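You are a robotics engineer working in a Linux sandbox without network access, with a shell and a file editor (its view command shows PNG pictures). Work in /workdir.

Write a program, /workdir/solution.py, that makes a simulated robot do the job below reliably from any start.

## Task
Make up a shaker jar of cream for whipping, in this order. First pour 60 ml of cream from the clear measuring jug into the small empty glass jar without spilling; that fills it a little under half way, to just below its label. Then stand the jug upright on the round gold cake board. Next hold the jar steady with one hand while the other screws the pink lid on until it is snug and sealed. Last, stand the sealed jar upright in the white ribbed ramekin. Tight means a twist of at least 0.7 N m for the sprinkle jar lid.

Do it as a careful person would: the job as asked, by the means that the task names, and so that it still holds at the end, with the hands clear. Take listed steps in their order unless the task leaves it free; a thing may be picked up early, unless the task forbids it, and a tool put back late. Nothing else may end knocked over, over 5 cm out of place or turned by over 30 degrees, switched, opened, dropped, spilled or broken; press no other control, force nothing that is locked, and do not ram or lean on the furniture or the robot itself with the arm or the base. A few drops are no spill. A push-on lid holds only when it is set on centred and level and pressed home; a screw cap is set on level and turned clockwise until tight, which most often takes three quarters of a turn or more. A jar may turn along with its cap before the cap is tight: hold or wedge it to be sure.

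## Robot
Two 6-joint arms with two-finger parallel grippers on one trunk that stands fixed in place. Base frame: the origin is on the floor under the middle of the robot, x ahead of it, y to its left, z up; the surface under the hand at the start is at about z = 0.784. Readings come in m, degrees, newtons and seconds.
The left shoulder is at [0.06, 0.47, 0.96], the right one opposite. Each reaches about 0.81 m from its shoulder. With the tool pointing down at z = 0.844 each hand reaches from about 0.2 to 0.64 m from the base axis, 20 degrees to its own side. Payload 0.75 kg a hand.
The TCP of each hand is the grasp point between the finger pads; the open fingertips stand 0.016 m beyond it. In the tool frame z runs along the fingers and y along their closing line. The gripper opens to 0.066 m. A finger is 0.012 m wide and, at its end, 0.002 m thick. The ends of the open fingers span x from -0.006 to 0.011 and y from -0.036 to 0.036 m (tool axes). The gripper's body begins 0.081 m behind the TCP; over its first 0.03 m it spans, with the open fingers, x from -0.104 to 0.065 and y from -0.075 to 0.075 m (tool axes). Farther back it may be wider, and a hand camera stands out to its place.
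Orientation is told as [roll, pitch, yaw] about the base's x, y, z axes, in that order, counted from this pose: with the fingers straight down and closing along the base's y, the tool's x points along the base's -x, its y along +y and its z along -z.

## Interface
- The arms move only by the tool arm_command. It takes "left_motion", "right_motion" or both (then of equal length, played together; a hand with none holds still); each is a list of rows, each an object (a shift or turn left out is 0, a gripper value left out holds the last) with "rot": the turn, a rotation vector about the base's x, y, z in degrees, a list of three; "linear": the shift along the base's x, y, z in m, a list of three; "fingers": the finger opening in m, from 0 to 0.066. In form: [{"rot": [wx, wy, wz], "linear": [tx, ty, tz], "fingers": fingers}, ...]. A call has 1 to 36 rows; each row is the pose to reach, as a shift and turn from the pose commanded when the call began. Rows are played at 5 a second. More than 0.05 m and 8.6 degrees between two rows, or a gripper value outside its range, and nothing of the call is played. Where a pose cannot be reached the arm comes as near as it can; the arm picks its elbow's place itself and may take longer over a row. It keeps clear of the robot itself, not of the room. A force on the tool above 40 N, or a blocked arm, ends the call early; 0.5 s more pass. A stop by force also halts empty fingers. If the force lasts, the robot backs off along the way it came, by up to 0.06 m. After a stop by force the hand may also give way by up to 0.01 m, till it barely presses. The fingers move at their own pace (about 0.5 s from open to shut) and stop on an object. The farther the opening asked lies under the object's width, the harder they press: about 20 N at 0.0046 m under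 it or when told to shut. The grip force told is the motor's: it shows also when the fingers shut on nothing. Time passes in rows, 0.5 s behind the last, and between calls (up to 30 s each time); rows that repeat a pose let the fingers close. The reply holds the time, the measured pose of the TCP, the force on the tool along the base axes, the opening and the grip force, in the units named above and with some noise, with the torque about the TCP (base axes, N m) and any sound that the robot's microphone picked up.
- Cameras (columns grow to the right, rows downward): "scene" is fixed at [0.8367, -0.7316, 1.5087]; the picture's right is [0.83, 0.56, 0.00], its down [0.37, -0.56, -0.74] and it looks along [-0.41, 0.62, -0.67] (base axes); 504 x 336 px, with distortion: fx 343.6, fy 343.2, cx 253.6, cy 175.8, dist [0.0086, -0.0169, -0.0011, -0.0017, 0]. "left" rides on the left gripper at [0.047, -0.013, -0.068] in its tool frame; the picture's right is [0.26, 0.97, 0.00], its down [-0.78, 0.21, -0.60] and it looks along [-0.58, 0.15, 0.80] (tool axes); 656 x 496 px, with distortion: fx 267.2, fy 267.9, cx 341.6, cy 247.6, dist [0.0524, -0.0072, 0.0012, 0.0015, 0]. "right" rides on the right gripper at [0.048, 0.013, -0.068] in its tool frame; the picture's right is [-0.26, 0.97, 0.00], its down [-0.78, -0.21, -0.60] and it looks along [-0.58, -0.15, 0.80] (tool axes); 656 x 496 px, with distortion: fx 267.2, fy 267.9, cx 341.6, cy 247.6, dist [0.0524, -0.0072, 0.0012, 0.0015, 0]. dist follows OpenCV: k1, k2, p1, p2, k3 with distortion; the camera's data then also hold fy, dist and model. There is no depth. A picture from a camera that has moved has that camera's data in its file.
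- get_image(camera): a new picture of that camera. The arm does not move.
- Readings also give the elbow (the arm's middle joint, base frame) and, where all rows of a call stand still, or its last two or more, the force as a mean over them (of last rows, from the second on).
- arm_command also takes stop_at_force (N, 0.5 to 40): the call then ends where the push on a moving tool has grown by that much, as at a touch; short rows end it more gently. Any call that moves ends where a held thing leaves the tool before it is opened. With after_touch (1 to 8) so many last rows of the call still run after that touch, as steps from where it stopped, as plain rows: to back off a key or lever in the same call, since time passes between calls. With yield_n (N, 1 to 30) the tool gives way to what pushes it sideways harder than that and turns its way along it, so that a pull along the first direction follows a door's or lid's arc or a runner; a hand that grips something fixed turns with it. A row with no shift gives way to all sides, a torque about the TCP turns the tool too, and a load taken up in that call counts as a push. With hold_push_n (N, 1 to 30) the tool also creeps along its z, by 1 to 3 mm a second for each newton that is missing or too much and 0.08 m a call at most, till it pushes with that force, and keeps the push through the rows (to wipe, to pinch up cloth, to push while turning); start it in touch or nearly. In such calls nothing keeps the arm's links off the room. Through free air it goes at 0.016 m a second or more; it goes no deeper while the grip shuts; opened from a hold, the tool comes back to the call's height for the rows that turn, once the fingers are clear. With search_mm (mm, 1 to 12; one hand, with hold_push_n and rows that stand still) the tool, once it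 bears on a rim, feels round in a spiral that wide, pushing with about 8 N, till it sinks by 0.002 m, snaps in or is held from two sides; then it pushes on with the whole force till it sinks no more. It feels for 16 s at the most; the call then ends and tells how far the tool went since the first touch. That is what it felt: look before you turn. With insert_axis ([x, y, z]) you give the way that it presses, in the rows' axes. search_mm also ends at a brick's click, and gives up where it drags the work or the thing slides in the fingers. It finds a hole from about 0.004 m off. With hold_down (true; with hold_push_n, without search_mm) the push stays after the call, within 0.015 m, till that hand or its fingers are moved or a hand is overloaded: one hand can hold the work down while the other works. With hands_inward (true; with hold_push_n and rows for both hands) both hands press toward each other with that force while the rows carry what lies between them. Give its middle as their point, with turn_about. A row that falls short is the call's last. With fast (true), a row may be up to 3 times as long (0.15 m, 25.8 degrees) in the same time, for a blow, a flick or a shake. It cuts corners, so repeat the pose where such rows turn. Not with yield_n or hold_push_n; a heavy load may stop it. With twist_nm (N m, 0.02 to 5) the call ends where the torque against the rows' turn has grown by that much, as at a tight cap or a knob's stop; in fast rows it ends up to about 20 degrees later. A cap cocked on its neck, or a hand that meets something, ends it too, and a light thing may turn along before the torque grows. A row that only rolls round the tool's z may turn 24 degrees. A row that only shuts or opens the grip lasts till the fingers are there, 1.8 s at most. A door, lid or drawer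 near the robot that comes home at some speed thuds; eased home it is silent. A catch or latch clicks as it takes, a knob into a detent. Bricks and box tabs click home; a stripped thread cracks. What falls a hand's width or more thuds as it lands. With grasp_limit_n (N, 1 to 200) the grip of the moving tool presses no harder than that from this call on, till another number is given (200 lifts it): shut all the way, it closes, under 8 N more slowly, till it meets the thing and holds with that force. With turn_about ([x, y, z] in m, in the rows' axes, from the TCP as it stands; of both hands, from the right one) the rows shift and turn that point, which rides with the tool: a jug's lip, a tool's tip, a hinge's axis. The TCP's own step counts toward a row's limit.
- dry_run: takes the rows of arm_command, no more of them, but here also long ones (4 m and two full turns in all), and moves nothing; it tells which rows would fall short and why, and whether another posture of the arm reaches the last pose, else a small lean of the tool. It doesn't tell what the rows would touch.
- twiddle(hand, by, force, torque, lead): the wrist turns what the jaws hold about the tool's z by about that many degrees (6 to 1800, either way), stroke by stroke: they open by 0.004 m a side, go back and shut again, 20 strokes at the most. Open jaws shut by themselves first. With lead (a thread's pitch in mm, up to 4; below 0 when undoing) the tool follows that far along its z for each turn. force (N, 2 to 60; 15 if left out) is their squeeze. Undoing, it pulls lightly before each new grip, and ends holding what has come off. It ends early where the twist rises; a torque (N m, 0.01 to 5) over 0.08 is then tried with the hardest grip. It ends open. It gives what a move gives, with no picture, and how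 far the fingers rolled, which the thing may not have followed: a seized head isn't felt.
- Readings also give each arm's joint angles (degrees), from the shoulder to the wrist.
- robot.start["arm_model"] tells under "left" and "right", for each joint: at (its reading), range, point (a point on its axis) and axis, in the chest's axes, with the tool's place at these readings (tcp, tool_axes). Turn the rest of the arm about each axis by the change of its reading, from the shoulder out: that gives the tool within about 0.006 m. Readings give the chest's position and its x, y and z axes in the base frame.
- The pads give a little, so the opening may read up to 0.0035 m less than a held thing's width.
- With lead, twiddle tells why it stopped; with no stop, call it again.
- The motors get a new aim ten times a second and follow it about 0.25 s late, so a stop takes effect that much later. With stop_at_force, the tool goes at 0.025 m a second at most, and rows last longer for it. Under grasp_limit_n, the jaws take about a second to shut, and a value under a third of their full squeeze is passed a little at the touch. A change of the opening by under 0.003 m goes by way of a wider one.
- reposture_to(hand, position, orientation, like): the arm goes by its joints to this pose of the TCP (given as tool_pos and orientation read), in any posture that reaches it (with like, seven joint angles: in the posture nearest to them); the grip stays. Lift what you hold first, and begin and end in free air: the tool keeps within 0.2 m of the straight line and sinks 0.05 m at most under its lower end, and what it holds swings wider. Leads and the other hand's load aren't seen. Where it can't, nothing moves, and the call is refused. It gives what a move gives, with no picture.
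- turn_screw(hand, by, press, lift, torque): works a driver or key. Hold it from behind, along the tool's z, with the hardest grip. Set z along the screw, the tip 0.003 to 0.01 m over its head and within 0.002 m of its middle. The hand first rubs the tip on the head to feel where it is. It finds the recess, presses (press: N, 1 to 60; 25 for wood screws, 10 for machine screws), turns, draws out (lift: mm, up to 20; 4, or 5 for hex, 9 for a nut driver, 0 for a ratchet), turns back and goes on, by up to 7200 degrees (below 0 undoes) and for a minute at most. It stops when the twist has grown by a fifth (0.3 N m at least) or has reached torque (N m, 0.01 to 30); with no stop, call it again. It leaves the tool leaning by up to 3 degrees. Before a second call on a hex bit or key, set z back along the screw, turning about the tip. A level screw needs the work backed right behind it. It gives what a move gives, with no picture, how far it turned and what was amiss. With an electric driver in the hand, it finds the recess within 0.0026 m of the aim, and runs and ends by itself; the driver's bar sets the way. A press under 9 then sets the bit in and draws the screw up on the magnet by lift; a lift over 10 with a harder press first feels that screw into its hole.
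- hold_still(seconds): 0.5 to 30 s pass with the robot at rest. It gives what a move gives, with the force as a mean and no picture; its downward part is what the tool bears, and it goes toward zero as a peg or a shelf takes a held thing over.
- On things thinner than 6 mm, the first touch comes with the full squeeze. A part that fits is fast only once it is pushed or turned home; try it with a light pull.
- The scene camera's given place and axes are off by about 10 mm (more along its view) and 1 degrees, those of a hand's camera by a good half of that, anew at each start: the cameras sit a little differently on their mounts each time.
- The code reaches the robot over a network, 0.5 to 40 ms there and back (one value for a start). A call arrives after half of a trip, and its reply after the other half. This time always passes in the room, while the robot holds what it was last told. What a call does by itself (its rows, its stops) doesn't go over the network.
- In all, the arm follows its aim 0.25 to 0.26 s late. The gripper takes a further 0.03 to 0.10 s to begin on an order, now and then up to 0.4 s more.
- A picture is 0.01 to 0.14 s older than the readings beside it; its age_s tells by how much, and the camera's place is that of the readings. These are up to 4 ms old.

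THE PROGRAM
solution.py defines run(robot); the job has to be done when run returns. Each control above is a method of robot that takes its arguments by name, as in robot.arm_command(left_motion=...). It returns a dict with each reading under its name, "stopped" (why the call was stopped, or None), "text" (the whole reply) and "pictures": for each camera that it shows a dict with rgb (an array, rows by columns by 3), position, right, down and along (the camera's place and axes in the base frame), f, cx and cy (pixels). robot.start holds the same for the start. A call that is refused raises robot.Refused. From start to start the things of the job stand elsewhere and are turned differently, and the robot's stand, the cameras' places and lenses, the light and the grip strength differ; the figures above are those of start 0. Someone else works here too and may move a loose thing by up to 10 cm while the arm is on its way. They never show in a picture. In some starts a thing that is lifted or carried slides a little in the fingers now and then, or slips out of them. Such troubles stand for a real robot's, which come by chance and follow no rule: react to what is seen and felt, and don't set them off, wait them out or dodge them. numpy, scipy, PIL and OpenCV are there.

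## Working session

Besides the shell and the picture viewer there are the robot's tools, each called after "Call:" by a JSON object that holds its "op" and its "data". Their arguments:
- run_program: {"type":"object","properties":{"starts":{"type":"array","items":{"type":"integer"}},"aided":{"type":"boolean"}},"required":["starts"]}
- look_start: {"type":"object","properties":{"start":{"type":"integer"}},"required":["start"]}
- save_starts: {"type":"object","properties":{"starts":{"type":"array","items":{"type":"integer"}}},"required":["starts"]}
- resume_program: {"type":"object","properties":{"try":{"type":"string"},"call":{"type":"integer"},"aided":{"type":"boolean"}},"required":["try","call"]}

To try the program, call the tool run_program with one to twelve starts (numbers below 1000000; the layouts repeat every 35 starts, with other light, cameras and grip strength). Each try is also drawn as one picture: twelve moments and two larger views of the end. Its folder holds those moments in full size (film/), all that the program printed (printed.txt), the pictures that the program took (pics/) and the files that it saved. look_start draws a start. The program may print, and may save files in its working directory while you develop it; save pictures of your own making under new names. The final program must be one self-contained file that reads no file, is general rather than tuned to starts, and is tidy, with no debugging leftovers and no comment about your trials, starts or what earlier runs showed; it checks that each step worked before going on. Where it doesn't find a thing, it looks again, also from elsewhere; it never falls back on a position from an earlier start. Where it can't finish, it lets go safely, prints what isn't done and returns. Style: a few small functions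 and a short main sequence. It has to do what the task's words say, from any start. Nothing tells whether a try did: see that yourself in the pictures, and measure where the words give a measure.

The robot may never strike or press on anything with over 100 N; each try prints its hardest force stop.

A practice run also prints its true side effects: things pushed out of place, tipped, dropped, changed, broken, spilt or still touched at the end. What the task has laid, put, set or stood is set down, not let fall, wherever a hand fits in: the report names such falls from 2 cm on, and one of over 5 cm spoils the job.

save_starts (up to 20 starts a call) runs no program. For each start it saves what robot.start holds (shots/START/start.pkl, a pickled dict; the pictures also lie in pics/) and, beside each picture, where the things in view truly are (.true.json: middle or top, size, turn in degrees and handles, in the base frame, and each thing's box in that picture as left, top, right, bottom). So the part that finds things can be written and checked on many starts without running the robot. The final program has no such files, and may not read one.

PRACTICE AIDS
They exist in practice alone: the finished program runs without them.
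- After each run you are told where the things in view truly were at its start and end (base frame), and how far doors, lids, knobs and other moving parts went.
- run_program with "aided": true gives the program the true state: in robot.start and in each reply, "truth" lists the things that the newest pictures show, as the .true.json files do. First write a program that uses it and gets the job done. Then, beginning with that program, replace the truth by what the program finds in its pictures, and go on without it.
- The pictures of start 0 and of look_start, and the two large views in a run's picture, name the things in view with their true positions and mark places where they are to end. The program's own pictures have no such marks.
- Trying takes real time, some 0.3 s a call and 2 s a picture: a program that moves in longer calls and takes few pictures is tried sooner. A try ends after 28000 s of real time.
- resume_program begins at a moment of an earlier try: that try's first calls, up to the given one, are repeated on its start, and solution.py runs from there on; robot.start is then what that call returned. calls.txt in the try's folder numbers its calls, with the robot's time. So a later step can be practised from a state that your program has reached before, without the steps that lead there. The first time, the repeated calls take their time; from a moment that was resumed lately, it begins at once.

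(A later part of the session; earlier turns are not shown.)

```bash
cd /workdir; cat src/a_geometry.py src/b_view.py src/c_find.py
```

```text
"""Make up a shaker jar of cream: pour, park the jug, screw the lid on, stand the jar in the ramekin.

Lengths are in metres and angles in degrees. Poses are 4 x 4 matrices in the base frame.
"""
import itertools
from collections import namedtuple
from contextlib import contextmanager, suppress
from functools import partial

import cv2
import numpy as np
from scipy.optimize import brentq, least_squares
from scipy.spatial.distance import cdist
from scipy.spatial.transform import Rotation

TABLE = 0.784
UP = np.array([0.0, 0.0, 1.0])


class Trouble(Exception):
    """A step did not go as planned and has to be taken up afresh."""


# ---------------------------------------------------------------- geometry

def turn(axis, angle):
    """Rotation about the x, y or z axis; an array of angles gives a stack of poses."""
    a = np.radians(angle)
    i, j = {'x': (1, 2), 'y': (2, 0), 'z': (0, 1)}[axis]
    pose = np.tile(np.eye(4), np.shape(a) + (1, 1))
    pose[..., i, i] = pose[..., j, j] = np.cos(a)
    pose[..., j, i], pose[..., i, j] = np.sin(a), -np.sin(a)
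    return pose


def shift(x=0.0, y=0.0, z=0.0):
    """Translation; arrays give a stack of poses."""
    xyz = np.stack(np.broadcast_arrays(x, y, z), -1)
    pose = np.tile(np.eye(4), xyz.shape[:-1] + (1, 1))
    pose[..., :3, 3] = xyz
    return pose


def nudge(rotation, offset):
    """Pose made of a rotation vector and a translation."""
    pose = shift(*offset)
    pose[:3, :3] = cv2.Rodrigues(np.radians(np.asarray(rotation, float)))[0]
    return pose


def on_table(xy, yaw=0.0, height=0.0):
    return shift(xy[0], xy[1], TABLE + height) @ turn('z', yaw)


def lifted(pose, height):
    """The pose moved straight up or down to that height above the table."""
    return shift(z=TABLE + height - pose[..., 2, 3]) @ pose


def pointing(dip):
    """Tool attitude: fingers along +x and dipping below the level, the hand camera underneath."""
    return turn('y', 90 + dip)


def place(pose):
    return pose[..., :3, 3]


def is_upright(pose):
    return pose[2, 2] > 0.9


def moved(pose, points):
    return points @ np.swapaxes(pose[..., :3, :3], -1, -2) + pose[..., None, :3, 3]


def length(vector):
    return np.linalg.norm(vector, axis=-1)


def bearing(vector):
    return np.degrees(np.arctan2(vector[..., 1], vector[..., 0]))


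def wrap(angle):
    return (angle + 180) % 360 - 180


def rotation_between(a, b):
    """Rotation vector, in base axes, that turns pose a into pose b."""
    return Rotation.from_matrix(b[..., :3, :3] @ np.swapaxes(a[..., :3, :3], -1, -2)).as_rotvec(degrees=True)


def line(a, b, step=0.012, swing=3.0):
    """Poses on the straight way from a to b, without a."""
    rotation, offset = rotation_between(a, b), place(b) - place(a)
    count = int(max(length(offset) / step, length(rotation) / swing)) + 1
    part = np.arange(1, count + 1)[:, None] / count
    poses = shift(*(place(a) + part * offset).T)
    poses[:, :3, :3] = Rotation.from_rotvec(part * rotation, degrees=True).as_matrix() @ a[:3, :3]
    return poses


def route(*poses, **pace):
    return np.concatenate([line(a, b, **pace) for a, b in zip(poses, poses[1:])])


def circle(radius, height, count=90):
    a = np.linspace(0, 2 * np.pi, count, endpoint=False)
    return np.c_[radius * np.cos(a), radius * np.sin(a), np.full(count, height)]


# ---------------------------------------------------------------- kinematics

SHOULDER = {'left': np.array([0.06, 0.47, 0.96]), 'right': np.array([0.06, -0.47, 0.96])}
JOINT_SIGNS = {'left': np.array([-1, 1, 1, -1, 1, -1]), 'right': np.ones(6)}
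UPPER_ARM, FOREARM, HAND, ELBOW_BEND = 0.30585, 0.300, 0.1997, 11.227
JOINT_LOW = np.array([-120, -100, 28, -175, -105, -175])
JOINT_HIGH = np.array([120, 70, 165, 175, 126, 175])
SHOULDER_ROUND, SHOULDER_DOWN, WRIST_BEND, CLOCKWISE = np.eye(6)[[0, 1, 4, 5]]
LENS_AT = np.array([0.047, 0, -0.068])


def limbs(side, q):
    """Poses of the elbow, the wrist and the tool for joint angles q (one set or a stack)."""
    q = np.moveaxis(np.asarray(q, float), -1, 0)
    elbow = shift(*SHOULDER[side]) @ turn('z', q[0]) @ turn('y', q[1] + ELBOW_BEND) @ shift(z=UPPER_ARM)
    wrist = elbow @ turn('y', q[2] - ELBOW_BEND) @ shift(z=FOREARM)
    return elbow, wrist, wrist @ turn('z', q[3]) @ turn('y', q[4]) @ turn('z', q[5]) @ shift(z=HAND)


def forward(side, q):
    return limbs(side, q)[2]


def inverse(side, pose, bend):
    """Joint angles for tool poses, with the wrist bent the way of the sign bend; NaN if out of reach."""
    wrist = place(pose) - HAND * pose[..., :3, 2] - SHOULDER[side]
    span = length(wrist)
    span = np.where((span > 0.05) & (span < UPPER_ARM + FOREARM - 0.003), span, np.nan)
    lean = np.arctan2(length(wrist[..., :2]), wrist[..., 2])
    upper = np.degrees(lean - np.arccos((UPPER_ARM**2 + span**2 - FOREARM**2) / (2 * UPPER_ARM * span)))
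    fore = np.degrees(lean + np.arccos((FOREARM**2 + span**2 - UPPER_ARM**2) / (2 * FOREARM * span)))
    m = turn('y', -fore) @ turn('z', -bearing(wrist)) @ pose
    hand = np.degrees([np.arctan2(bend * m[..., 1, 2], bend * m[..., 0, 2]),
                       bend * np.arccos(np.clip(m[..., 2, 2], -1, 1)),
                       np.arctan2(bend * m[..., 2, 1], -bend * m[..., 2, 0])])
    return np.stack([bearing(wrist), upper - ELBOW_BEND, fore - upper + ELBOW_BEND, *hand], -1)


# ---------------------------------------------------------------- pictures

class View:
    """A picture with the pose of its camera.

    Its colours are told relative to the table, as brightness, red minus green and green minus blue.
    """

    def __init__(self, picture, arm=None):
        self.lens = [picture[key] for key in ('f', 'fy', 'cx', 'cy')] + list(picture['dist'][:4])
        u, _, v = np.linalg.svd(np.array([picture['right'], picture['down'], picture['along']]).T)
        self.told = shift(*picture['position'])
        self.told[:3, :3] = u @ v
        self.arm, self.q = arm, arm.q if arm else None
        self.pose = arm.model.camera(self.q, self.told) if arm else self.told
        rgb = cv2.GaussianBlur(picture['rgb'].astype(np.float32), (0, 0), 0.7)
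        red, green, blue = cv2.split(rgb / self.table_colour(rgb))
        self.colour = np.dstack([(red + green + blue) / 3, red - green, green - blue])
        dark = (self.colour[..., 0] < 0.38) & (np.abs(self.colour[..., 1:]).max(2) < 0.07)
        dark = cv2.morphologyEx(dark.astype(np.float32), cv2.MORPH_OPEN, np.ones((3, 3)))
        self.hidden = cv2.dilate(dark, np.ones((5, 5)))

    def table_colour(self, rgb):
        x, y = np.meshgrid(np.arange(0.22, 0.72, 0.01), np.arange(-0.45, 0.3, 0.01))
        seen = sample(rgb, self.project(np.dstack([x, y, 0 * x + TABLE])))
        seen = seen[np.isfinite(seen).all(-1)]
        if len(seen) < 50:
            seen = rgb[::8, ::8].reshape(-1, 3)
        light = seen.mean(1) + 1
        table = light > 0.72 * np.percentile(light, 85)
        return (np.median(seen[table] / light[table, None], 0) * np.median(light[table]) + 1).astype(np.float32)

    def project(self, points, pose=None):
        return project(self.lens, self.pose if pose is None else pose, points)

    def scale(self, point):
        """Pixels to the metre at that point."""
        ray = point - place(self.pose)
        return self.lens[0] / max(ray @ self.pose[:3, 2], 0.6 * length(ray))


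def project(lens, pose, points):
    fx, fy, cx, cy, k1, k2, p1, p2 = lens
    seen = (points - pose[..., None, :3, 3]) @ pose[..., :3, :3]
    depth = np.maximum(seen[..., 2], 0.4 * length(seen[..., :2]) + 1e-6)
    x, y = seen[..., 0] / depth, seen[..., 1] / depth
    r = x * x + y * y
    gain = 1 + k1 * r + k2 * r * r
    return np.stack([fx * (x * gain + 2 * p1 * x * y + p2 * (r + 2 * x * x)) + cx,
                     fy * (y * gain + p1 * (r + 2 * y * y) + 2 * p2 * x * y) + cy], -1)


def sample(image, pixels):
    """Values of an image at a table of pixel positions; NaN outside it."""
    return cv2.remap(image, pixels.astype(np.float32), None, cv2.INTER_LINEAR,
                     borderMode=cv2.BORDER_CONSTANT, borderValue=(np.nan,) * 4)


def ramp(value, low, high):
    return np.clip((value - low) / (high - low), 0, 1)


def gold(light, red, yellow):
    return np.minimum(ramp(yellow, 0.12, 0.2), ramp(red, -0.02, 0.02))


def pink(light, red, yellow):
    return np.minimum(ramp(red, 0.03, 0.16), ramp(-yellow, -0.03, 0.01))


def rosy(light, red, yellow):
    return ramp(red - np.maximum(yellow, 0), -0.04, 0.14)


def creamy(light, red, yellow):
    return np.minimum(ramp(yellow - np.maximum(red, 0), 0.015, 0.05), ramp(-red, -0.08, -0.05)) * ramp(light, 0.5, 0.7)


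def chalky(light, red, yellow):
    return np.where((np.abs(red) > 0.06) | (yellow > 0.1), 0.5, ramp(light, 0.62, 1.02))


def brightness(light, red, yellow):
    return light


def redness(light, red, yellow):
    return red


def yellowness(light, red, yellow):
    return yellow


def pale_yellowness(light, red, yellow):
    return 0.1 * light + np.minimum(yellow, np.maximum(0.3 - yellow, 0))


class Kind:
    """What a round thing looks like.

    It shows its tint in the band of radii mark, at the given height, and not in the bands blank.
    Its outline is that of the circles (radius, height), and the value of edge falls by step or more across it.
    """

    def __init__(self, tint, height, mark, blank, match, circles, edge, step, size, thin=False):
        self.tint, self.height, self.mark, self.blank, self.match = tint, height, mark, blank, match
        self.points = np.concatenate([circle(*c) for c in circles])
        self.edge, self.step, self.thin = edge, step, thin
        self.radius, self.top = size


KINDS = {
    'board': Kind(gold, 0.002, (0.06, 0.08), [(0.089, 0.098)], 0.55,
                  [(0.0842, 0.002)], yellowness, 0.06, (0.085, 0.003)),
    'lid': Kind(pink, 0.008, (0, 0.019), [(0.027, 0.034)], 0.6,
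                [(0.0218, 0), (0.0216, 0.0135)], redness, 0.04, (0.022, 0.015)),
    'jug': Kind(creamy, 0.016, (0, 0.046), [(0.058, 0.068)], 0.5,
                [(0.0485, 0.003), (0.0503, 0.030)], pale_yellowness, 0.015, (0.061, 0.146)),
    'jar': Kind(rosy, 0.0755, (0.0188, 0.022), [(0.008, 0.014), (0.027, 0.031)], 0.33,
                [(0.0204, 0.0755)], redness, 0.03, (0.026, 0.094), thin=True),
    'shaker': Kind(pink, 0.088, (0, 0.019), [(0.029, 0.036)], 0.55,
                   [(0.0214, 0.0748), (0.0216, 0.095)], redness, 0.04, (0.026, 0.098)),
    'fallen lid': Kind(pink, 0.026, (0, 0.012), [(0.034, 0.04)], 0.55,
                       [(0.0216, 0)], redness, 0.04, (0.026, 0.052)),
    'ramekin': Kind(chalky, 0.046, (0.041, 0.046), [(0.018, 0.036)], 0.4,
                    [(0.0431, 0.0455)], brightness, 0.03, (0.045, 0.046), thin=True),
}


def from_above(views, height, centre, span, step):
    """A grid of places round centre, and each view's colours at them at that height."""
    ticks = [middle + np.arange(-half, half, step) for middle, half in zip(centre, np.broadcast_to(span, 2))]
    grid = np.dstack(np.meshgrid(*ticks, [TABLE + height]))
    layers = []
    for view in views:
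        pixels = view.project(grid)
        layers.append(np.where(sample(view.hidden, pixels)[..., None] == 0, sample(view.colour, pixels), np.nan))
    return grid[..., :2], np.array(layers)


def search(views, name, near=(0.48, -0.03), span=(0.35, 0.42)):
    """The place on the table, within span of near, that looks most like the thing; None if none does."""
    kind = KINDS[name]
    step, rim = min(0.003, (kind.mark[1] - kind.mark[0]) / 2), kind.blank[-1][1] + 0.01
    grid, layers = from_above(views, kind.height, near, np.add(span, rim), step)
    tint = kind.tint(*np.moveaxis(layers, -1, 0))
    total, seen = np.nansum(tint, 0).astype(np.float32), np.isfinite(tint).sum(0).astype(np.float32)
    ticks = np.arange(-int(rim / step), int(rim / step) + 1) * step
    radius = np.hypot(*np.meshgrid(ticks, ticks))

    def band_mean(band):
        kernel = ((radius >= band[0]) & (radius <= band[1])).astype(np.float32)
        kernel /= kernel.sum()
        return cv2.filter2D(total, -1, kernel) / np.maximum(cv2.filter2D(seen, -1, kernel), 0.55 + 0.15 * len(views))

    match = band_mean(kind.mark) - np.max([band_mean(band) for band in kind.blank], 0)
    match[(np.abs(grid - near) > span).any(-1)] = 0
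    best = np.unravel_index(match.argmax(), match.shape)
    return grid[best] if match[best] > kind.match else None


def outline(view, kind, pose, reach, points=None):
    """Points of the thing's outline, where the picture shows each within reach pixels, and the normals there."""
    points = kind.points if points is None else points
    pixels = view.project(moved(pose, points))
    if not kind.thin:
        order = cv2.convexHull(pixels.astype(np.float32), returnPoints=False)[:, 0]
        points, pixels = points[order], pixels[order]
    normals = (np.roll(pixels, -1, 0) - np.roll(pixels, 1, 0))[:, ::-1] * (1, -1)
    normals *= np.sign(np.sum((pixels - pixels.mean(0)) * normals)) / (length(normals)[:, None] + 1e-9)
    apart = max(4, int(4 * 0.0045 * view.scale(place(pose) + kind.height * UP))) if kind.thin else 4
    offsets = np.arange(-4 * reach - apart, 4 * reach + apart + 1) / 4
    profile = kind.edge(*cv2.split(sample(view.colour, pixels[:, None] + normals[:, None] * offsets[:, None])))
    inside, middle, outside = profile[:, :-2 * apart], profile[:, apart:-apart], profile[:, 2 * apart:]
    strength = np.nan_to_num(middle - (inside + outside) / 2 if kind.thin else inside - outside, nan=-1)
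    strength = cv2.blur(strength, (apart // 2 * 2 - 1, 1))
    found = pixels + normals * offsets[apart + strength.argmax(1), None]
    good = (strength.max(1) > kind.step) & (kind.thin | (sample(view.hidden, found[None])[0] == 0))
    lens = place(np.linalg.inv(pose) @ view.pose)
    if kind.thin and lens[2] < kind.height + 0.02:
        good &= points[:, :2] @ lens[:2] > kind.radius**2
    return points[good], found[good], normals[good]


def tempered(miss):
    """A miss, in units of its noise, that counts for little more once it is plainly too large."""
    return miss / (1 + miss**2) ** 0.35


FIT_STAGES = (0.008, 4), (0.005, 2.5), (0.003, 1.5), (0.002, 1)


def fit_outline(views, name, guesses, pivot, spread, shape=None, share=0.11):
    """The thing's pose as refined from the best of the guesses; None unless well over that share of its outline fits.

    It may turn about and shift along the axes of the pose pivot by about spread.
    If its outline depends on its pose, shape gives the points for a pose.
    The first guess is also tried with a narrow search alone, which the edges of its neighbours cannot lead astray.
    """
    kind, guesses = KINDS[name], np.reshape(guesses, (-1, 4, 4))

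    def refine(guess, stages):
        def posed(x):
            return pivot @ nudge(*np.split(x * spread, 2)) @ np.linalg.inv(pivot) @ guess

        def misses(x):
            return np.concatenate([np.sum((view.project(moved(posed(x), points)) - pixels) * normals, 1)
                                   for view, (points, pixels, normals) in zip(views, edges)])

        x, scales = np.zeros(6), [view.scale(place(guess @ shift(z=kind.height))) for view in views]
        for slack, noise in stages:
            points = shape(posed(x)) if shape else kind.points
            edges = [outline(view, kind, posed(x), int(slack * scale) + 2, points)
                     for view, scale in zip(views, scales)]
            x = least_squares(lambda x: np.r_[tempered(misses(x) / noise), 2 * x / noise], x, ftol=1e-4).x
        near = np.repeat([max(1.5, 0.0012 * scale) for scale in scales], [len(edge[0]) for edge in edges])
        return np.sum(np.abs(misses(x)) < near), posed(x)

    counts, poses = zip(*(refine(guess, FIT_STAGES) for guess in guesses), refine(guesses[0], FIT_STAGES[2:]))
    chosen = np.argmax(np.array(counts) > 0.93 * max(counts))
    return poses[chosen] if counts[chosen] > 10 + share * 90 * len(views) else None


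CREAM, PORTION = 205e-6, 60e-6
JAR_FLOOR, JAR_BORE = 0.003, 0.0236
JAR_AREA = np.pi * JAR_BORE**2
JUG_FLOOR, JUG_BRIM = circle(0.0485, 0.003), circle(0.058, 0.145)


def cream_points(volume, pose):
    """The corners of that volume of cream in a jug with that pose, in the jug's axes."""
    rise, out = np.meshgrid(np.arange(0.5, 60) / 60, np.sqrt(np.arange(0.5, 12) / 12))
    wall = JUG_FLOOR + rise[..., None, None] * (JUG_BRIM - JUG_FLOOR)
    heights = (wall * np.stack([out, out, np.ones_like(out)], -1)[:, :, None]) @ pose[2, :3]
    shares = np.pi * length(wall[..., :2])**2 * 0.142 / heights.size
    level = brentq(lambda z: np.sum(shares * ramp(z - heights, -0.0012, 0.0012)) - volume, -0.2, 0.2)
    wet = (level - JUG_FLOOR @ pose[2, :3]) / np.maximum((JUG_BRIM - JUG_FLOOR) @ pose[2, :3], 1e-3)
    return np.r_[JUG_FLOOR[wet > 0], (JUG_FLOOR + np.minimum(wet, 1)[:, None] * (JUG_BRIM - JUG_FLOOR))[wet > 0]]


HANDLE_LINE = np.array([(0.066, 0.132), (0.072, 0.132), (0.078, 0.1315), (0.084, 0.130), (0.090, 0.126), (0.094, 0.120)]
                       + [(0.0928 + 0.032 * height, height) for height in np.arange(0.112, 0.03, -0.007)])


def handle_match(view, poses):
    """For each pose of the jug, how well the picture shows both edges of its handle there."""
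    spine = np.insert(HANDLE_LINE, 1, 0, 1)
    along = np.gradient(spine, axis=0)
    along /= length(along)[:, None]
    middle = view.project(moved(poses, spine))
    run, wide, thick = (view.project(moved(poses, spine + offset)) - middle
                        for offset in (0.005 * along, (0, 0.011, 0), 0.005 * np.cross(along, (0, 1, 0))))
    normal = run[..., ::-1] * (1, -1) / (length(run)[..., None] + 1e-9)
    half = np.hypot(np.sum(wide * normal, -1), np.sum(thick * normal, -1))[..., None]
    shade = np.where(view.hidden > 0, np.nan, view.colour @ np.float32((1, 1, 0)))
    steps = [sample(shade, middle + way * normal * (half + 1.2)) - sample(shade, middle + way * normal * (half - 1.2))
             for way in (1, -1)]
    steps = np.clip(np.nan_to_num(steps), -0.02, 0.04)
    return (steps.min(0) + steps.mean(0)).mean(1) / 0.08


NUMERALS = np.concatenate([circle(0.0505 + 0.066 * height, height, 180)[135:142]
                           for height in (0.036, 0.0665, 0.095, 0.121)])


def scale_match(view, poses):
    """For each pose of the jug, how well the picture shows the red numerals of its scale there."""
    on, above, below = (sample(view.colour, view.project(moved(poses, NUMERALS + rise * UP)))[..., 1]
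                        for rise in (0, 0.008, -0.008))
    return np.clip(np.nan_to_num(on - (above + below) / 2), -0.03, 0.06).mean(1) / 0.03


def table_map(views, spots):
    """Places on the table that are well clear of its edges, and posts (x, y, radius, top) for all else on it."""
    step = 0.005
    grid, layers = from_above(views, 0.025, (0.52, 0.05), (0.4, 0.6), step)
    plain = (layers[..., 0] > 0.75) & (np.abs(layers[..., 1:]).max(-1) < 0.025)
    bare = (plain.sum(0) > 0.3 * np.isfinite(layers[..., 0]).sum(0)).astype(np.uint8)
    _, labels, sizes, _ = cv2.connectedComponentsWithStats(cv2.morphologyEx(bare, cv2.MORPH_OPEN, np.ones((5, 5))))
    top = (labels == 1 + sizes[1:, cv2.CC_STAT_AREA].argmax()).astype(np.uint8)
    table = cv2.fillConvexPoly(np.zeros_like(top), cv2.convexHull(cv2.findNonZero(top)), 1)
    taken = (1 - top) & (np.abs(grid - (0.52, 0.02)) < (0.28, 0.48)).all(-1)
    for name, spot in spots.items():
        taken[length(grid - spot) < KINDS[name].radius + 0.012] = 0
    taken = cv2.morphologyEx(taken, cv2.MORPH_OPEN, np.ones((5, 5)))
    depth, posts = step * cv2.distanceTransform(taken, cv2.DIST_L2, 5), []
    while depth.max() > 1.5 * step:
        distance = length(grid - (middle := grid.reshape(-1, 2)[depth.argmax()]))
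        bulky = taken[distance < 0.08].sum() * step**2 > 0.003
        posts.append([*middle, depth.max() + step, 0.09 if bulky else 0.06])
        depth[distance <= depth.max() + step] = 0
    inner = cv2.erode(table, np.ones((21, 21)), borderValue=0) > 0
    return grid[::6, ::6][inner[::6, ::6]], np.reshape(posts, (-1, 4))
```

```bash
cd /workdir; cat src/d_calib.py src/e_arm.py src/f_plan.py
```

```text
# ---------------------------------------------------------------- calibration

class Model:
    """How an arm differs from its readings: camera turn and shift, joint offsets and shoulder shift."""

    SPREAD = np.r_[[0.25] * 3, [0.005] * 3, [0.4] * 3, [2.0] * 3, 0.003, 0.002, 0.002]

    def __init__(self, side):
        self.side, self.errors = side, np.zeros(15)

    @property
    def lens(self):
        return LENS_AT + self.errors[3:6]

    def limbs(self, q):
        return [shift(*self.errors[12:]) @ pose for pose in limbs(self.side, q + self.errors[6:12])]

    def tool(self, q):
        return self.limbs(q)[2]

    def joints(self, pose, bend):
        return inverse(self.side, shift(*-self.errors[12:]) @ pose, bend) - self.errors[6:12]

    def camera(self, q, told):
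        mount = np.linalg.inv(forward(self.side, q)) @ told
        return self.tool(q) @ shift(*self.errors[3:6]) @ mount @ nudge(self.errors[:3], (0, 0, 0))


def fit_models(views, spots, sightings, noise):
    """Adjust the arm models and the things' places to sightings (view index, name, points, pixels, normals).

    Returns each thing's mean miss in pixels.
    """
    names = sorted({sighting[1] for sighting in sightings})
    models = list({view.arm.model: None for view in views})
    counts = [len(sighting[2]) for sighting in sightings]
    shot = np.repeat([sighting[0] for sighting in sightings], counts)
    thing = np.repeat([names.index(sighting[1]) for sighting in sightings], counts)
    points, pixels, normals = (np.concatenate(column) for column in list(zip(*sightings))[2:])
    owner = np.array([models.index(view.arm.model) for view in views])
    q, told = np.array([view.q for view in views]), np.array([view.told for view in views])
    lens = np.array([view.lens for view in views])[shot].T[..., None]
    poses = told.copy()

    def misses(x):
        for i, model in enumerate(models):
            model.errors = x[15 * i:15 * i + 15] * Model.SPREAD
            poses[owner == i] = model.camera(q[owner == i], told[owner == i])
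        feet = np.insert(x[15 * len(models):].reshape(-1, 2), 2, TABLE, 1)
        shown = project(lens, poses[shot], (points + feet[thing])[:, None])[:, 0]
        miss = np.sum((shown - pixels) * normals, 1) / noise
        return np.r_[tempered(miss), x[:15 * len(models)]]

    guess = np.concatenate([model.errors / Model.SPREAD for model in models] + [spots[name] for name in names])
    x = least_squares(misses, guess, x_scale='jac', ftol=1e-4, max_nfev=15).x
    miss = np.abs(misses(x)[:len(thing)]) * noise
    spots.update(zip(names, x[15 * len(models):].reshape(-1, 2)))
    for view, pose in zip(views, poses):
        view.pose = pose
    return {name: miss[thing == i].mean() for i, name in enumerate(names)}


def calibrate(views, spots):
    """Find the arms' errors from many views: first by the things' middles, then by their outlines."""
    for span, noise in ((0.11, 5.0), (0.03, 3.0)):
        middles = []
        for (i, view), name in itertools.product(enumerate(views), ('board', 'lid', 'jug')):
            spot = search([view], name, spots[name], span)
            if spot is not None:
                middle = np.tile(KINDS[name].height * UP, (2, 1))
                middles.append((i, name, middle, view.project(moved(on_table(spot), middle)), np.eye(2)))
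        fit_models(views, spots, middles, noise)
    spots['jar'] = search(views, 'jar')
    for reach, noise in ((5, 2.0), (3, 1.0), (2, 0.7)):
        edges = [(i, name, *outline(view, KINDS[name], on_table(spots[name]), reach))
                 for i, view in enumerate(views) for name in ('board', 'lid', 'jug', 'jar') if spots[name] is not None]
        miss = fit_models(views, spots, edges, noise)
    return miss


# ---------------------------------------------------------------- arms

OPEN = 0.066
PARKED = np.array([0.0, -20, 90, 0, 90, 0])
SAG = np.array([0, -1, -0.35, 0, 0, 0])
FRICTION = np.array([0.12, 1.1, 0.45, 0.3, 0.45, 0.33])
GRIPPED = {'jug': (0.0008, 0.024), 'jar': (0.044, 0.056), 'lid': (0.036, 0.047), 'shaker': (0.036, 0.056)}
SEATS = {'board': (0.06, 0.002), 'ramekin': (0.03, 0.011)}


class Arm:
    """One arm. Its joints stick, so each is commanded beyond its aim by its sag and its friction."""

    def __init__(self, cell, side):
        self.cell, self.side, self.model = cell, side, Model(side)
        self.sag, self.friction = SAG.copy(), FRICTION.copy()
        self.aim = self.command = self.q
        self.around, self.load, self.grip, self.bare_sag = None, None, None, None
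        self.shunned = []

    def reading(self, name):
        return np.array(self.cell.reply[f'{self.side}_{name}'])

    @property
    def q(self):
        coarse = np.delete(self.reading('joint angles'), 2) * JOINT_SIGNS[self.side]
        roll, pitch, yaw = self.reading('orientation')
        told = shift(*self.reading('tool_pos')) @ turn('z', yaw) @ turn('y', pitch) @ turn('x', roll) @ pointing(90)
        fine = inverse(self.side, told, np.sign(coarse[4]))
        return fine if np.abs(fine - coarse).max() < 0.3 else coarse

    @property
    def pose(self):
        return self.model.tool(self.q)

    @property
    def bend(self):
        return np.sign(self.q[4])

    @property
    def gap(self):
        return float(self.reading('finger_gap'))

    @property
    def load_pose(self):
        return self.pose @ np.linalg.inv(self.grip)

    def grips(self, name):
        least, most = GRIPPED[name]
        return least < self.gap < most

    def jump(self, q, splits=3):
        """Go to q by the joints, through free air. If that is refused, bend the wrist over in legs, then use rows."""
        pose = forward(self.side, q + self.sag)
        angles = Rotation.from_matrix((pose @ pointing(90))[:3, :3]).as_euler('xyz', degrees=True)
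        like = np.insert(q * JOINT_SIGNS[self.side], 2, 0)
        try:
            stopped = self.cell.call('reposture_to', hand=self.side, position=place(pose).tolist(),
                                     orientation=angles.tolist(), like=like.tolist())
        except Trouble:
            if np.sign(q[4]) == self.bend or not splits:
                return self.swing(q)
            self.jump(max(np.linspace(self.q, q, 6)[2:4], key=lambda between: abs(between[4])), splits - 1)
            return self.jump(q, splits - 1)
        self.aim, self.command = q, q + self.sag
        if stopped or np.abs(self.q - q).max() > 15:
            self.aim, self.command = self.q, self.q + self.sag
            raise Trouble(stopped or f'the {self.side} arm took another posture')

    def play(self, commands, fingers=None, **options):
        """Play joint commands as rows. Returns True if the twist asked for in options ended them."""
        commands = np.concatenate([np.linspace(a, b, 1 + len(line(*forward(self.side, [a, b]), 0.045, 8.3)))[1:]
                                   for a, b in zip([self.command, *commands], commands)])
        for first in range(0, len(commands), 36):
            begin, part = forward(self.side, self.command), commands[first:first + 36]
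            rows = [{'linear': (place(pose) - place(begin)).tolist(), 'rot': rotation_between(begin, pose).tolist(),
                     **({} if fingers is None else {'fingers': fingers})} for pose in forward(self.side, part)]
            stopped = self.cell.call('arm_command', **{f'{self.side}_motion': rows}, **options)
            self.command = part[-1]
            if stopped:
                self.aim, self.command = self.q, self.q + self.sag
                if 'torque grew' in stopped:
                    return True
                if 'reach' in stopped or not self.load:
                    self.shunned.append(part[-1])
                raise Trouble(stopped)
        return False

    def follow(self, path, learn=True):
        """Follow a joint path, and learn sag and friction from where the hand comes to rest.

        Little is learnt if it rests well above its aim, for then something may be bearing it up.
        """
        way = np.clip(np.diff([self.q, *path], axis=0) / 0.08, -1, 1)
        commands = path + self.sag + self.friction * way
        self.play([*commands, commands[-1], commands[-1], path[-1] + self.sag])
        self.aim = path[-1]
        if self.load and not self.grips(self.load):
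            raise Trouble(f'the {self.load} has slipped out of the hand')
        if learn:
            miss = np.clip(self.aim - self.q, -1.5, 1.5) * (1 if self.miss[2] < 0.006 else 0.3)
            share = 0.8 if len(path) > 1 else 0.5
            self.sag = np.clip(self.sag + share * miss * np.abs(way[-1]), SAG - 2.5, SAG + 2.5)
            self.friction = np.clip(self.friction + (1 - share) * miss * way[-1], 0.2 * FRICTION, 1.6 * FRICTION)

    def swing(self, q):
        count = int(np.abs(q - self.q).max() / 2.5) + 1
        self.follow(np.linspace(self.q, q, count + 1)[1:])

    def trace(self, poses, learn=True):
        path = self.model.joints(poses, self.bend)
        if not np.abs(np.diff([self.q, *path], axis=0)).max() < 30:
            raise Trouble(f'the {self.side} arm cannot follow its way')
        self.follow(path, learn)

    def glide(self, *poses, learn=True, **pace):
        self.trace(route(self.pose, *poses, **pace), learn)

    @property
    def miss(self):
        return place(self.pose) - place(self.model.tool(self.aim))

    def settle(self, within=0.001):
        for _ in range(4):
            if length(self.miss) > within or np.abs(self.aim - self.q).max() > 600 * within:
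                self.follow(self.aim[None])

    def set_fingers(self, gap):
        self.play([self.command] * 2, fingers=gap)
        if gap and abs(self.gap - gap) > 0.003:
            self.cell.call('hold_still', seconds=0.7)


class Cell:
    """The robot, its latest readings, and where the things are known to stand."""

    def __init__(self, robot):
        self.robot, self.reply = robot, robot.start
        self.arms = self.left, self.right = Arm(self, 'left'), Arm(self, 'right')
        self.things, self.free_spots, self.clutter = {}, [], [(0.5, 0, 1, 0.16)]
        self.calibrated, self.level, self.turned, self.tightness = False, JAR_FLOOR, 0, 0
        self.dice, self.troubles = np.random.default_rng(0), set()

    @property
    def poured(self):
        return JAR_AREA * (self.level - JAR_FLOOR)

    def call(self, control, **arguments):
        """Use one of the robot's controls. Returns why it ended early, if it did."""
        try:
            self.reply = getattr(self.robot, control)(**arguments)
        except self.robot.Refused as refusal:
            raise Trouble(f'{control} was refused: {refusal}') from refusal
        return self.reply['stopped'] or ('out of reach' if 'out of reach' in self.reply['text'] else None)

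    def view(self, arm=None, wait=0.5):
        """A new picture from that arm's camera, or else from the scene camera."""
        camera = arm.side if arm else 'scene'
        if arm and wait:
            self.call('hold_still', seconds=wait)
        return View(self.robot.get_image(camera=camera)['pictures'][camera], arm)

    def note(self, trouble):
        """Tell of a trouble. If it came up before, the arms shun their present postures from now on."""
        print(f'Looking again: {trouble}.')
        if trouble in self.troubles:
            for arm in self.arms:
                arm.shunned.append(arm.q)
        self.troubles.add(trouble)

    def other(self, arm):
        return self.right if arm is self.left else self.left

    def holder(self, name):
        return next((arm for arm in self.arms if arm.load == name), None)

    def shape(self, name):
        return partial(cream_points, CREAM - self.poured) if name == 'jug' else None

    def floor(self, name, spot):
        """The height of what the thing stands on at that spot."""
        base = 'ramekin' if name == 'shaker' else 'board'
        radius, height = SEATS[base]
        return height if name != base and length(spot - self.spot(base)) < radius else 0.0

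    @contextmanager
    def supposing(self, name, pose):
        """Lets a job be planned as if the thing stood at that pose."""
        real, loads = self.things[name], [arm.load for arm in self.arms]
        self.things[name], self.left.load, self.right.load = pose, None, None
        yield
        self.things[name], self.left.load, self.right.load = real, *loads

    def spot(self, name):
        return place(self.things[name])[:2]

    def posts(self, without=()):
        """Upright cylinders (x, y, radius, top) that the hands must keep clear of."""
        skipped = {'board', self.left.load, self.right.load, *without}
        posts = [(*place(pose)[:2], KINDS[name].radius, place(pose)[2] - TABLE + KINDS[name].top)
                 for name, pose in self.things.items() if name not in skipped]
        if 'jug' in self.things.keys() - skipped:
            posts += [(*place(self.things['jug'] @ shift(x))[:2], 0.016, 0.146) for x in (-0.056, 0.07, 0.088)]
        return np.array([*posts, *self.clutter])


# ---------------------------------------------------------------- planning

HAND_BALLS = np.array([(0.051, 0.009, -0.08, 0.014), (0.051, -0.009, -0.08, 0.014), (-0.087, 0, -0.114, 0.03),
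                       (-0.005, 0, -0.125, 0.036), (0, 0, -0.165, 0.036), (0, 0, -0.2, 0.04)]
                      + [(0, y, -0.09, 0.022) for y in (-0.058, -0.03, 0, 0.03, 0.058)])
FINGER_BALLS = np.array([(0.0025, 0.001, 0.01, 0.007), (0.002, 0.003, -0.004, 0.01), (0.009, 0.009, -0.022, 0.011),
                         (-0.007, 0.009, -0.022, 0.011), (0.017, 0.014, -0.044, 0.013), (-0.017, 0.014, -0.044, 0.013)])
LOAD_BALLS = {'lid': np.array([(0, 0, 0.016, 0.023)]),
              **dict.fromkeys(('jar', 'shaker'), np.array([(0, 0, 0.021, 0.027), (0, 0, 0.065, 0.027)])),
              'jug': np.array([(0, 0, 0.06, 0.056), (0, 0, 0.11, 0.06), (0.094, 0, 0.036, 0.012)]
                              + [(*point, 0.018) for point in circle(0.037, 0.016, 10)])}
PLATFORM_FRONT, PLATFORM_TOP = 0.185, 0.838
AMPLE, ENOUGH = 0.02, 0.006


def balls_at(poses, balls):
    centres = moved(poses, balls[:, :3])
    return np.concatenate([centres, np.broadcast_to(balls[:, 3:], centres.shape[:-1] + (1,))], -1)


def arm_balls(arm, q, gap):
    """Balls (x, y, z, radius) that cover the forearm and the hand."""
    _, wrist, tool = arm.model.limbs(q)
    finger = FINGER_BALLS + (0, gap / 2, 0, 0)
    forearm = np.array([(0, 0, -back, 0.036) for back in np.arange(0.055, FOREARM, 0.06)])
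    hand = np.r_[HAND_BALLS, finger, finger * (1, -1, 1, 1)]
    return np.concatenate([balls_at(tool, hand), balls_at(wrist, forearm)], -2)


def all_balls(arm, q=None):
    """The balls of the arm and its load as it stands, or over all the postures q."""
    q = arm.q if q is None else np.asarray(q)
    balls = [arm_balls(arm, q, arm.gap)]
    if arm.load:
        balls.append(balls_at(arm.model.tool(q) @ np.linalg.inv(arm.grip), LOAD_BALLS[arm.load]))
    return np.concatenate(balls, -2).reshape(-1, 4)


def clearance(balls, posts, others):
    """The least distance from each set of balls to the posts, the robot's own stand and the other balls."""
    def outside(across, above):
        return np.where(np.minimum(across, above) > 0, np.hypot(across, above), np.maximum(across, above))

    flat = balls.reshape(-1, 4)
    posts = np.r_[posts, [(*shoulder[:2], 0.075, 0.22) for shoulder in SHOULDER.values()]]
    gaps = [outside(cdist(flat[:, :2], posts[:, :2]) - posts[:, 2], flat[:, 2:3] - TABLE - posts[:, 3]).min(1),
            outside(flat[:, 0] - PLATFORM_FRONT, flat[:, 2] - PLATFORM_TOP),
            np.where(flat[:, 2] - flat[:, 3] < TABLE - 0.007, 0, np.inf)]
    if len(others):
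        gaps.append((cdist(flat[:, :3], others[:, :3]) - others[:, 3]).min(1) - 0.015)
    return (np.min(gaps, 0) - flat[:, 3]).reshape(balls.shape[:-1]).min(-1)


def raised(arm, q, part=1.0):
    """The posture with the arm swung up about its shoulder, that part of the way to above all things."""
    tool = place(arm.model.tool(q)) - SHOULDER[arm.side]
    out = np.maximum(length(tool[..., :2]) * np.cos(np.radians(bearing(tool) - q[..., 0])), 0.2)
    angle = np.clip(np.degrees((TABLE + 0.27 - SHOULDER[arm.side][2] - tool[..., 2]) / out), 0, 55)
    return q - np.multiply.outer(angle * part, SHOULDER_DOWN)


def rate(arm, ways, bend, posts, gap=OPEN, others=(), load=None, swung=True):
    """Room to spare, up to AMPLE, on each of many ways of tool poses; below zero where a way is barred.

    A degree from a joint's limit counts as a millimetre, and near a shunned posture there is only just enough.
    If swung, the arm swings down to a way's first pose. The load is given by its balls in the tool's axes.
    """
    q = arm.model.joints(ways, bend)
    spare = np.minimum(np.minimum(q - JOINT_LOW, JOINT_HIGH - q).min(-1), bend * q[..., 4] - 8).min(-1)
    passable = (np.abs(np.diff(q, axis=1)) < 100).all((1, 2))
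    room = np.where(passable & (spare > 0), np.minimum(spare / 1000, AMPLE), -1.0)
    for posture in arm.shunned:
        room[(np.abs(q - posture).max(2).min(1) < 10) & (room > ENOUGH)] = 1.05 * ENOUGH
    fit = np.flatnonzero(room > 0)
    for some in np.array_split(fit, len(fit) // 200 + 1) if len(fit) else ():
        swing = [raised(arm, q[some, :1], part) for part in (0.15, 0.35, 0.6, 1) if swung]
        postures = np.concatenate([q[some], *swing], 1)
        balls = arm_balls(arm, postures, gap)
        if load is not None:
            balls = np.concatenate([balls, balls_at(arm.model.tool(postures), load)], -2)
        room[some] = np.minimum(room[some], clearance(balls, posts, others).min(1))
    return room


def sees(tools, point, screens=()):
    """For each tool pose, whether its camera sees the point past the open fingers and past the balls in screens."""
    ray = moved(np.linalg.inv(tools), point[None])[:, 0] - LENS_AT
    ahead, upward, aside = ray @ (-0.59, 0, 0.81), ray @ (0.81, 0, 0.59), np.abs(ray[:, 1])
    shown = (aside < 0.95 * ahead) & (np.abs(upward) < 0.8 * ahead - 0.2 * aside)
    for to_finger in (0.018, 0.044):
        reach = to_finger / (aside + 1e-9)
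        x, _, z = (LENS_AT + ray * reach[:, None]).T
        shown &= (reach > 1) | (z > 0.018) | (np.abs(x - 0.001) > 0.017 - 0.36 * z)
    if len(screens):
        way, balls = moved(tools, LENS_AT[None])[:, 0] - point, screens[:, :3] - point
        along = np.clip(way @ balls.T / length(way)[:, None] ** 2, 0, 1)
        shown &= (length(along[..., None] * way[:, None] - balls) > screens[:, 3]).all(1)
    return shown


def free_way(arm, q):
    """The postures by way of which the arm gets from above its place to above the posture q, or None."""
    here, there = raised(arm, arm.q), raised(arm, q)
    folded = [np.r_[posture[0], PARKED[1:3], posture[3:]] for posture in (here, there)]
    aside = [np.r_[-25 * JOINT_SIGNS[arm.side][0], posture[1:]] for posture in folded]
    choices = [[there], [*folded, there], [PARKED, there], [folded[0], *aside, folded[1], there]]
    posts, others = arm.cell.posts(), all_balls(arm.cell.other(arm))

    def room(stops):
        postures = np.concatenate([np.linspace(a, b, 15)[1:] for a, b in zip([here] + stops, stops)])
        return min(clearance(arm_balls(arm, postures, arm.gap), posts, others).min(), AMPLE)

    stops = max(choices, key=room)
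    return stops if room(stops) > min(0, room([here]) - 0.005) else None


def travel(arm, q):
    """Bring the hand to the posture q through the air above all things. It may turn over, so it must hold no cream."""
    stops = free_way(arm, q) if arm.load in (None, 'lid') else None
    if stops is None:
        raise Trouble(f'no free way for the {arm.side} arm')
    if length(raised(arm, arm.q) - arm.q) > 3:
        arm.swing(raised(arm, arm.q))
    for stop in stops:
        arm.jump(stop)
    if length(stops[-1] - q) > 0:
        arm.swing(q)


def park(arm):
    if np.abs(arm.q - PARKED).max() > 5:
        travel(arm, PARKED)
```

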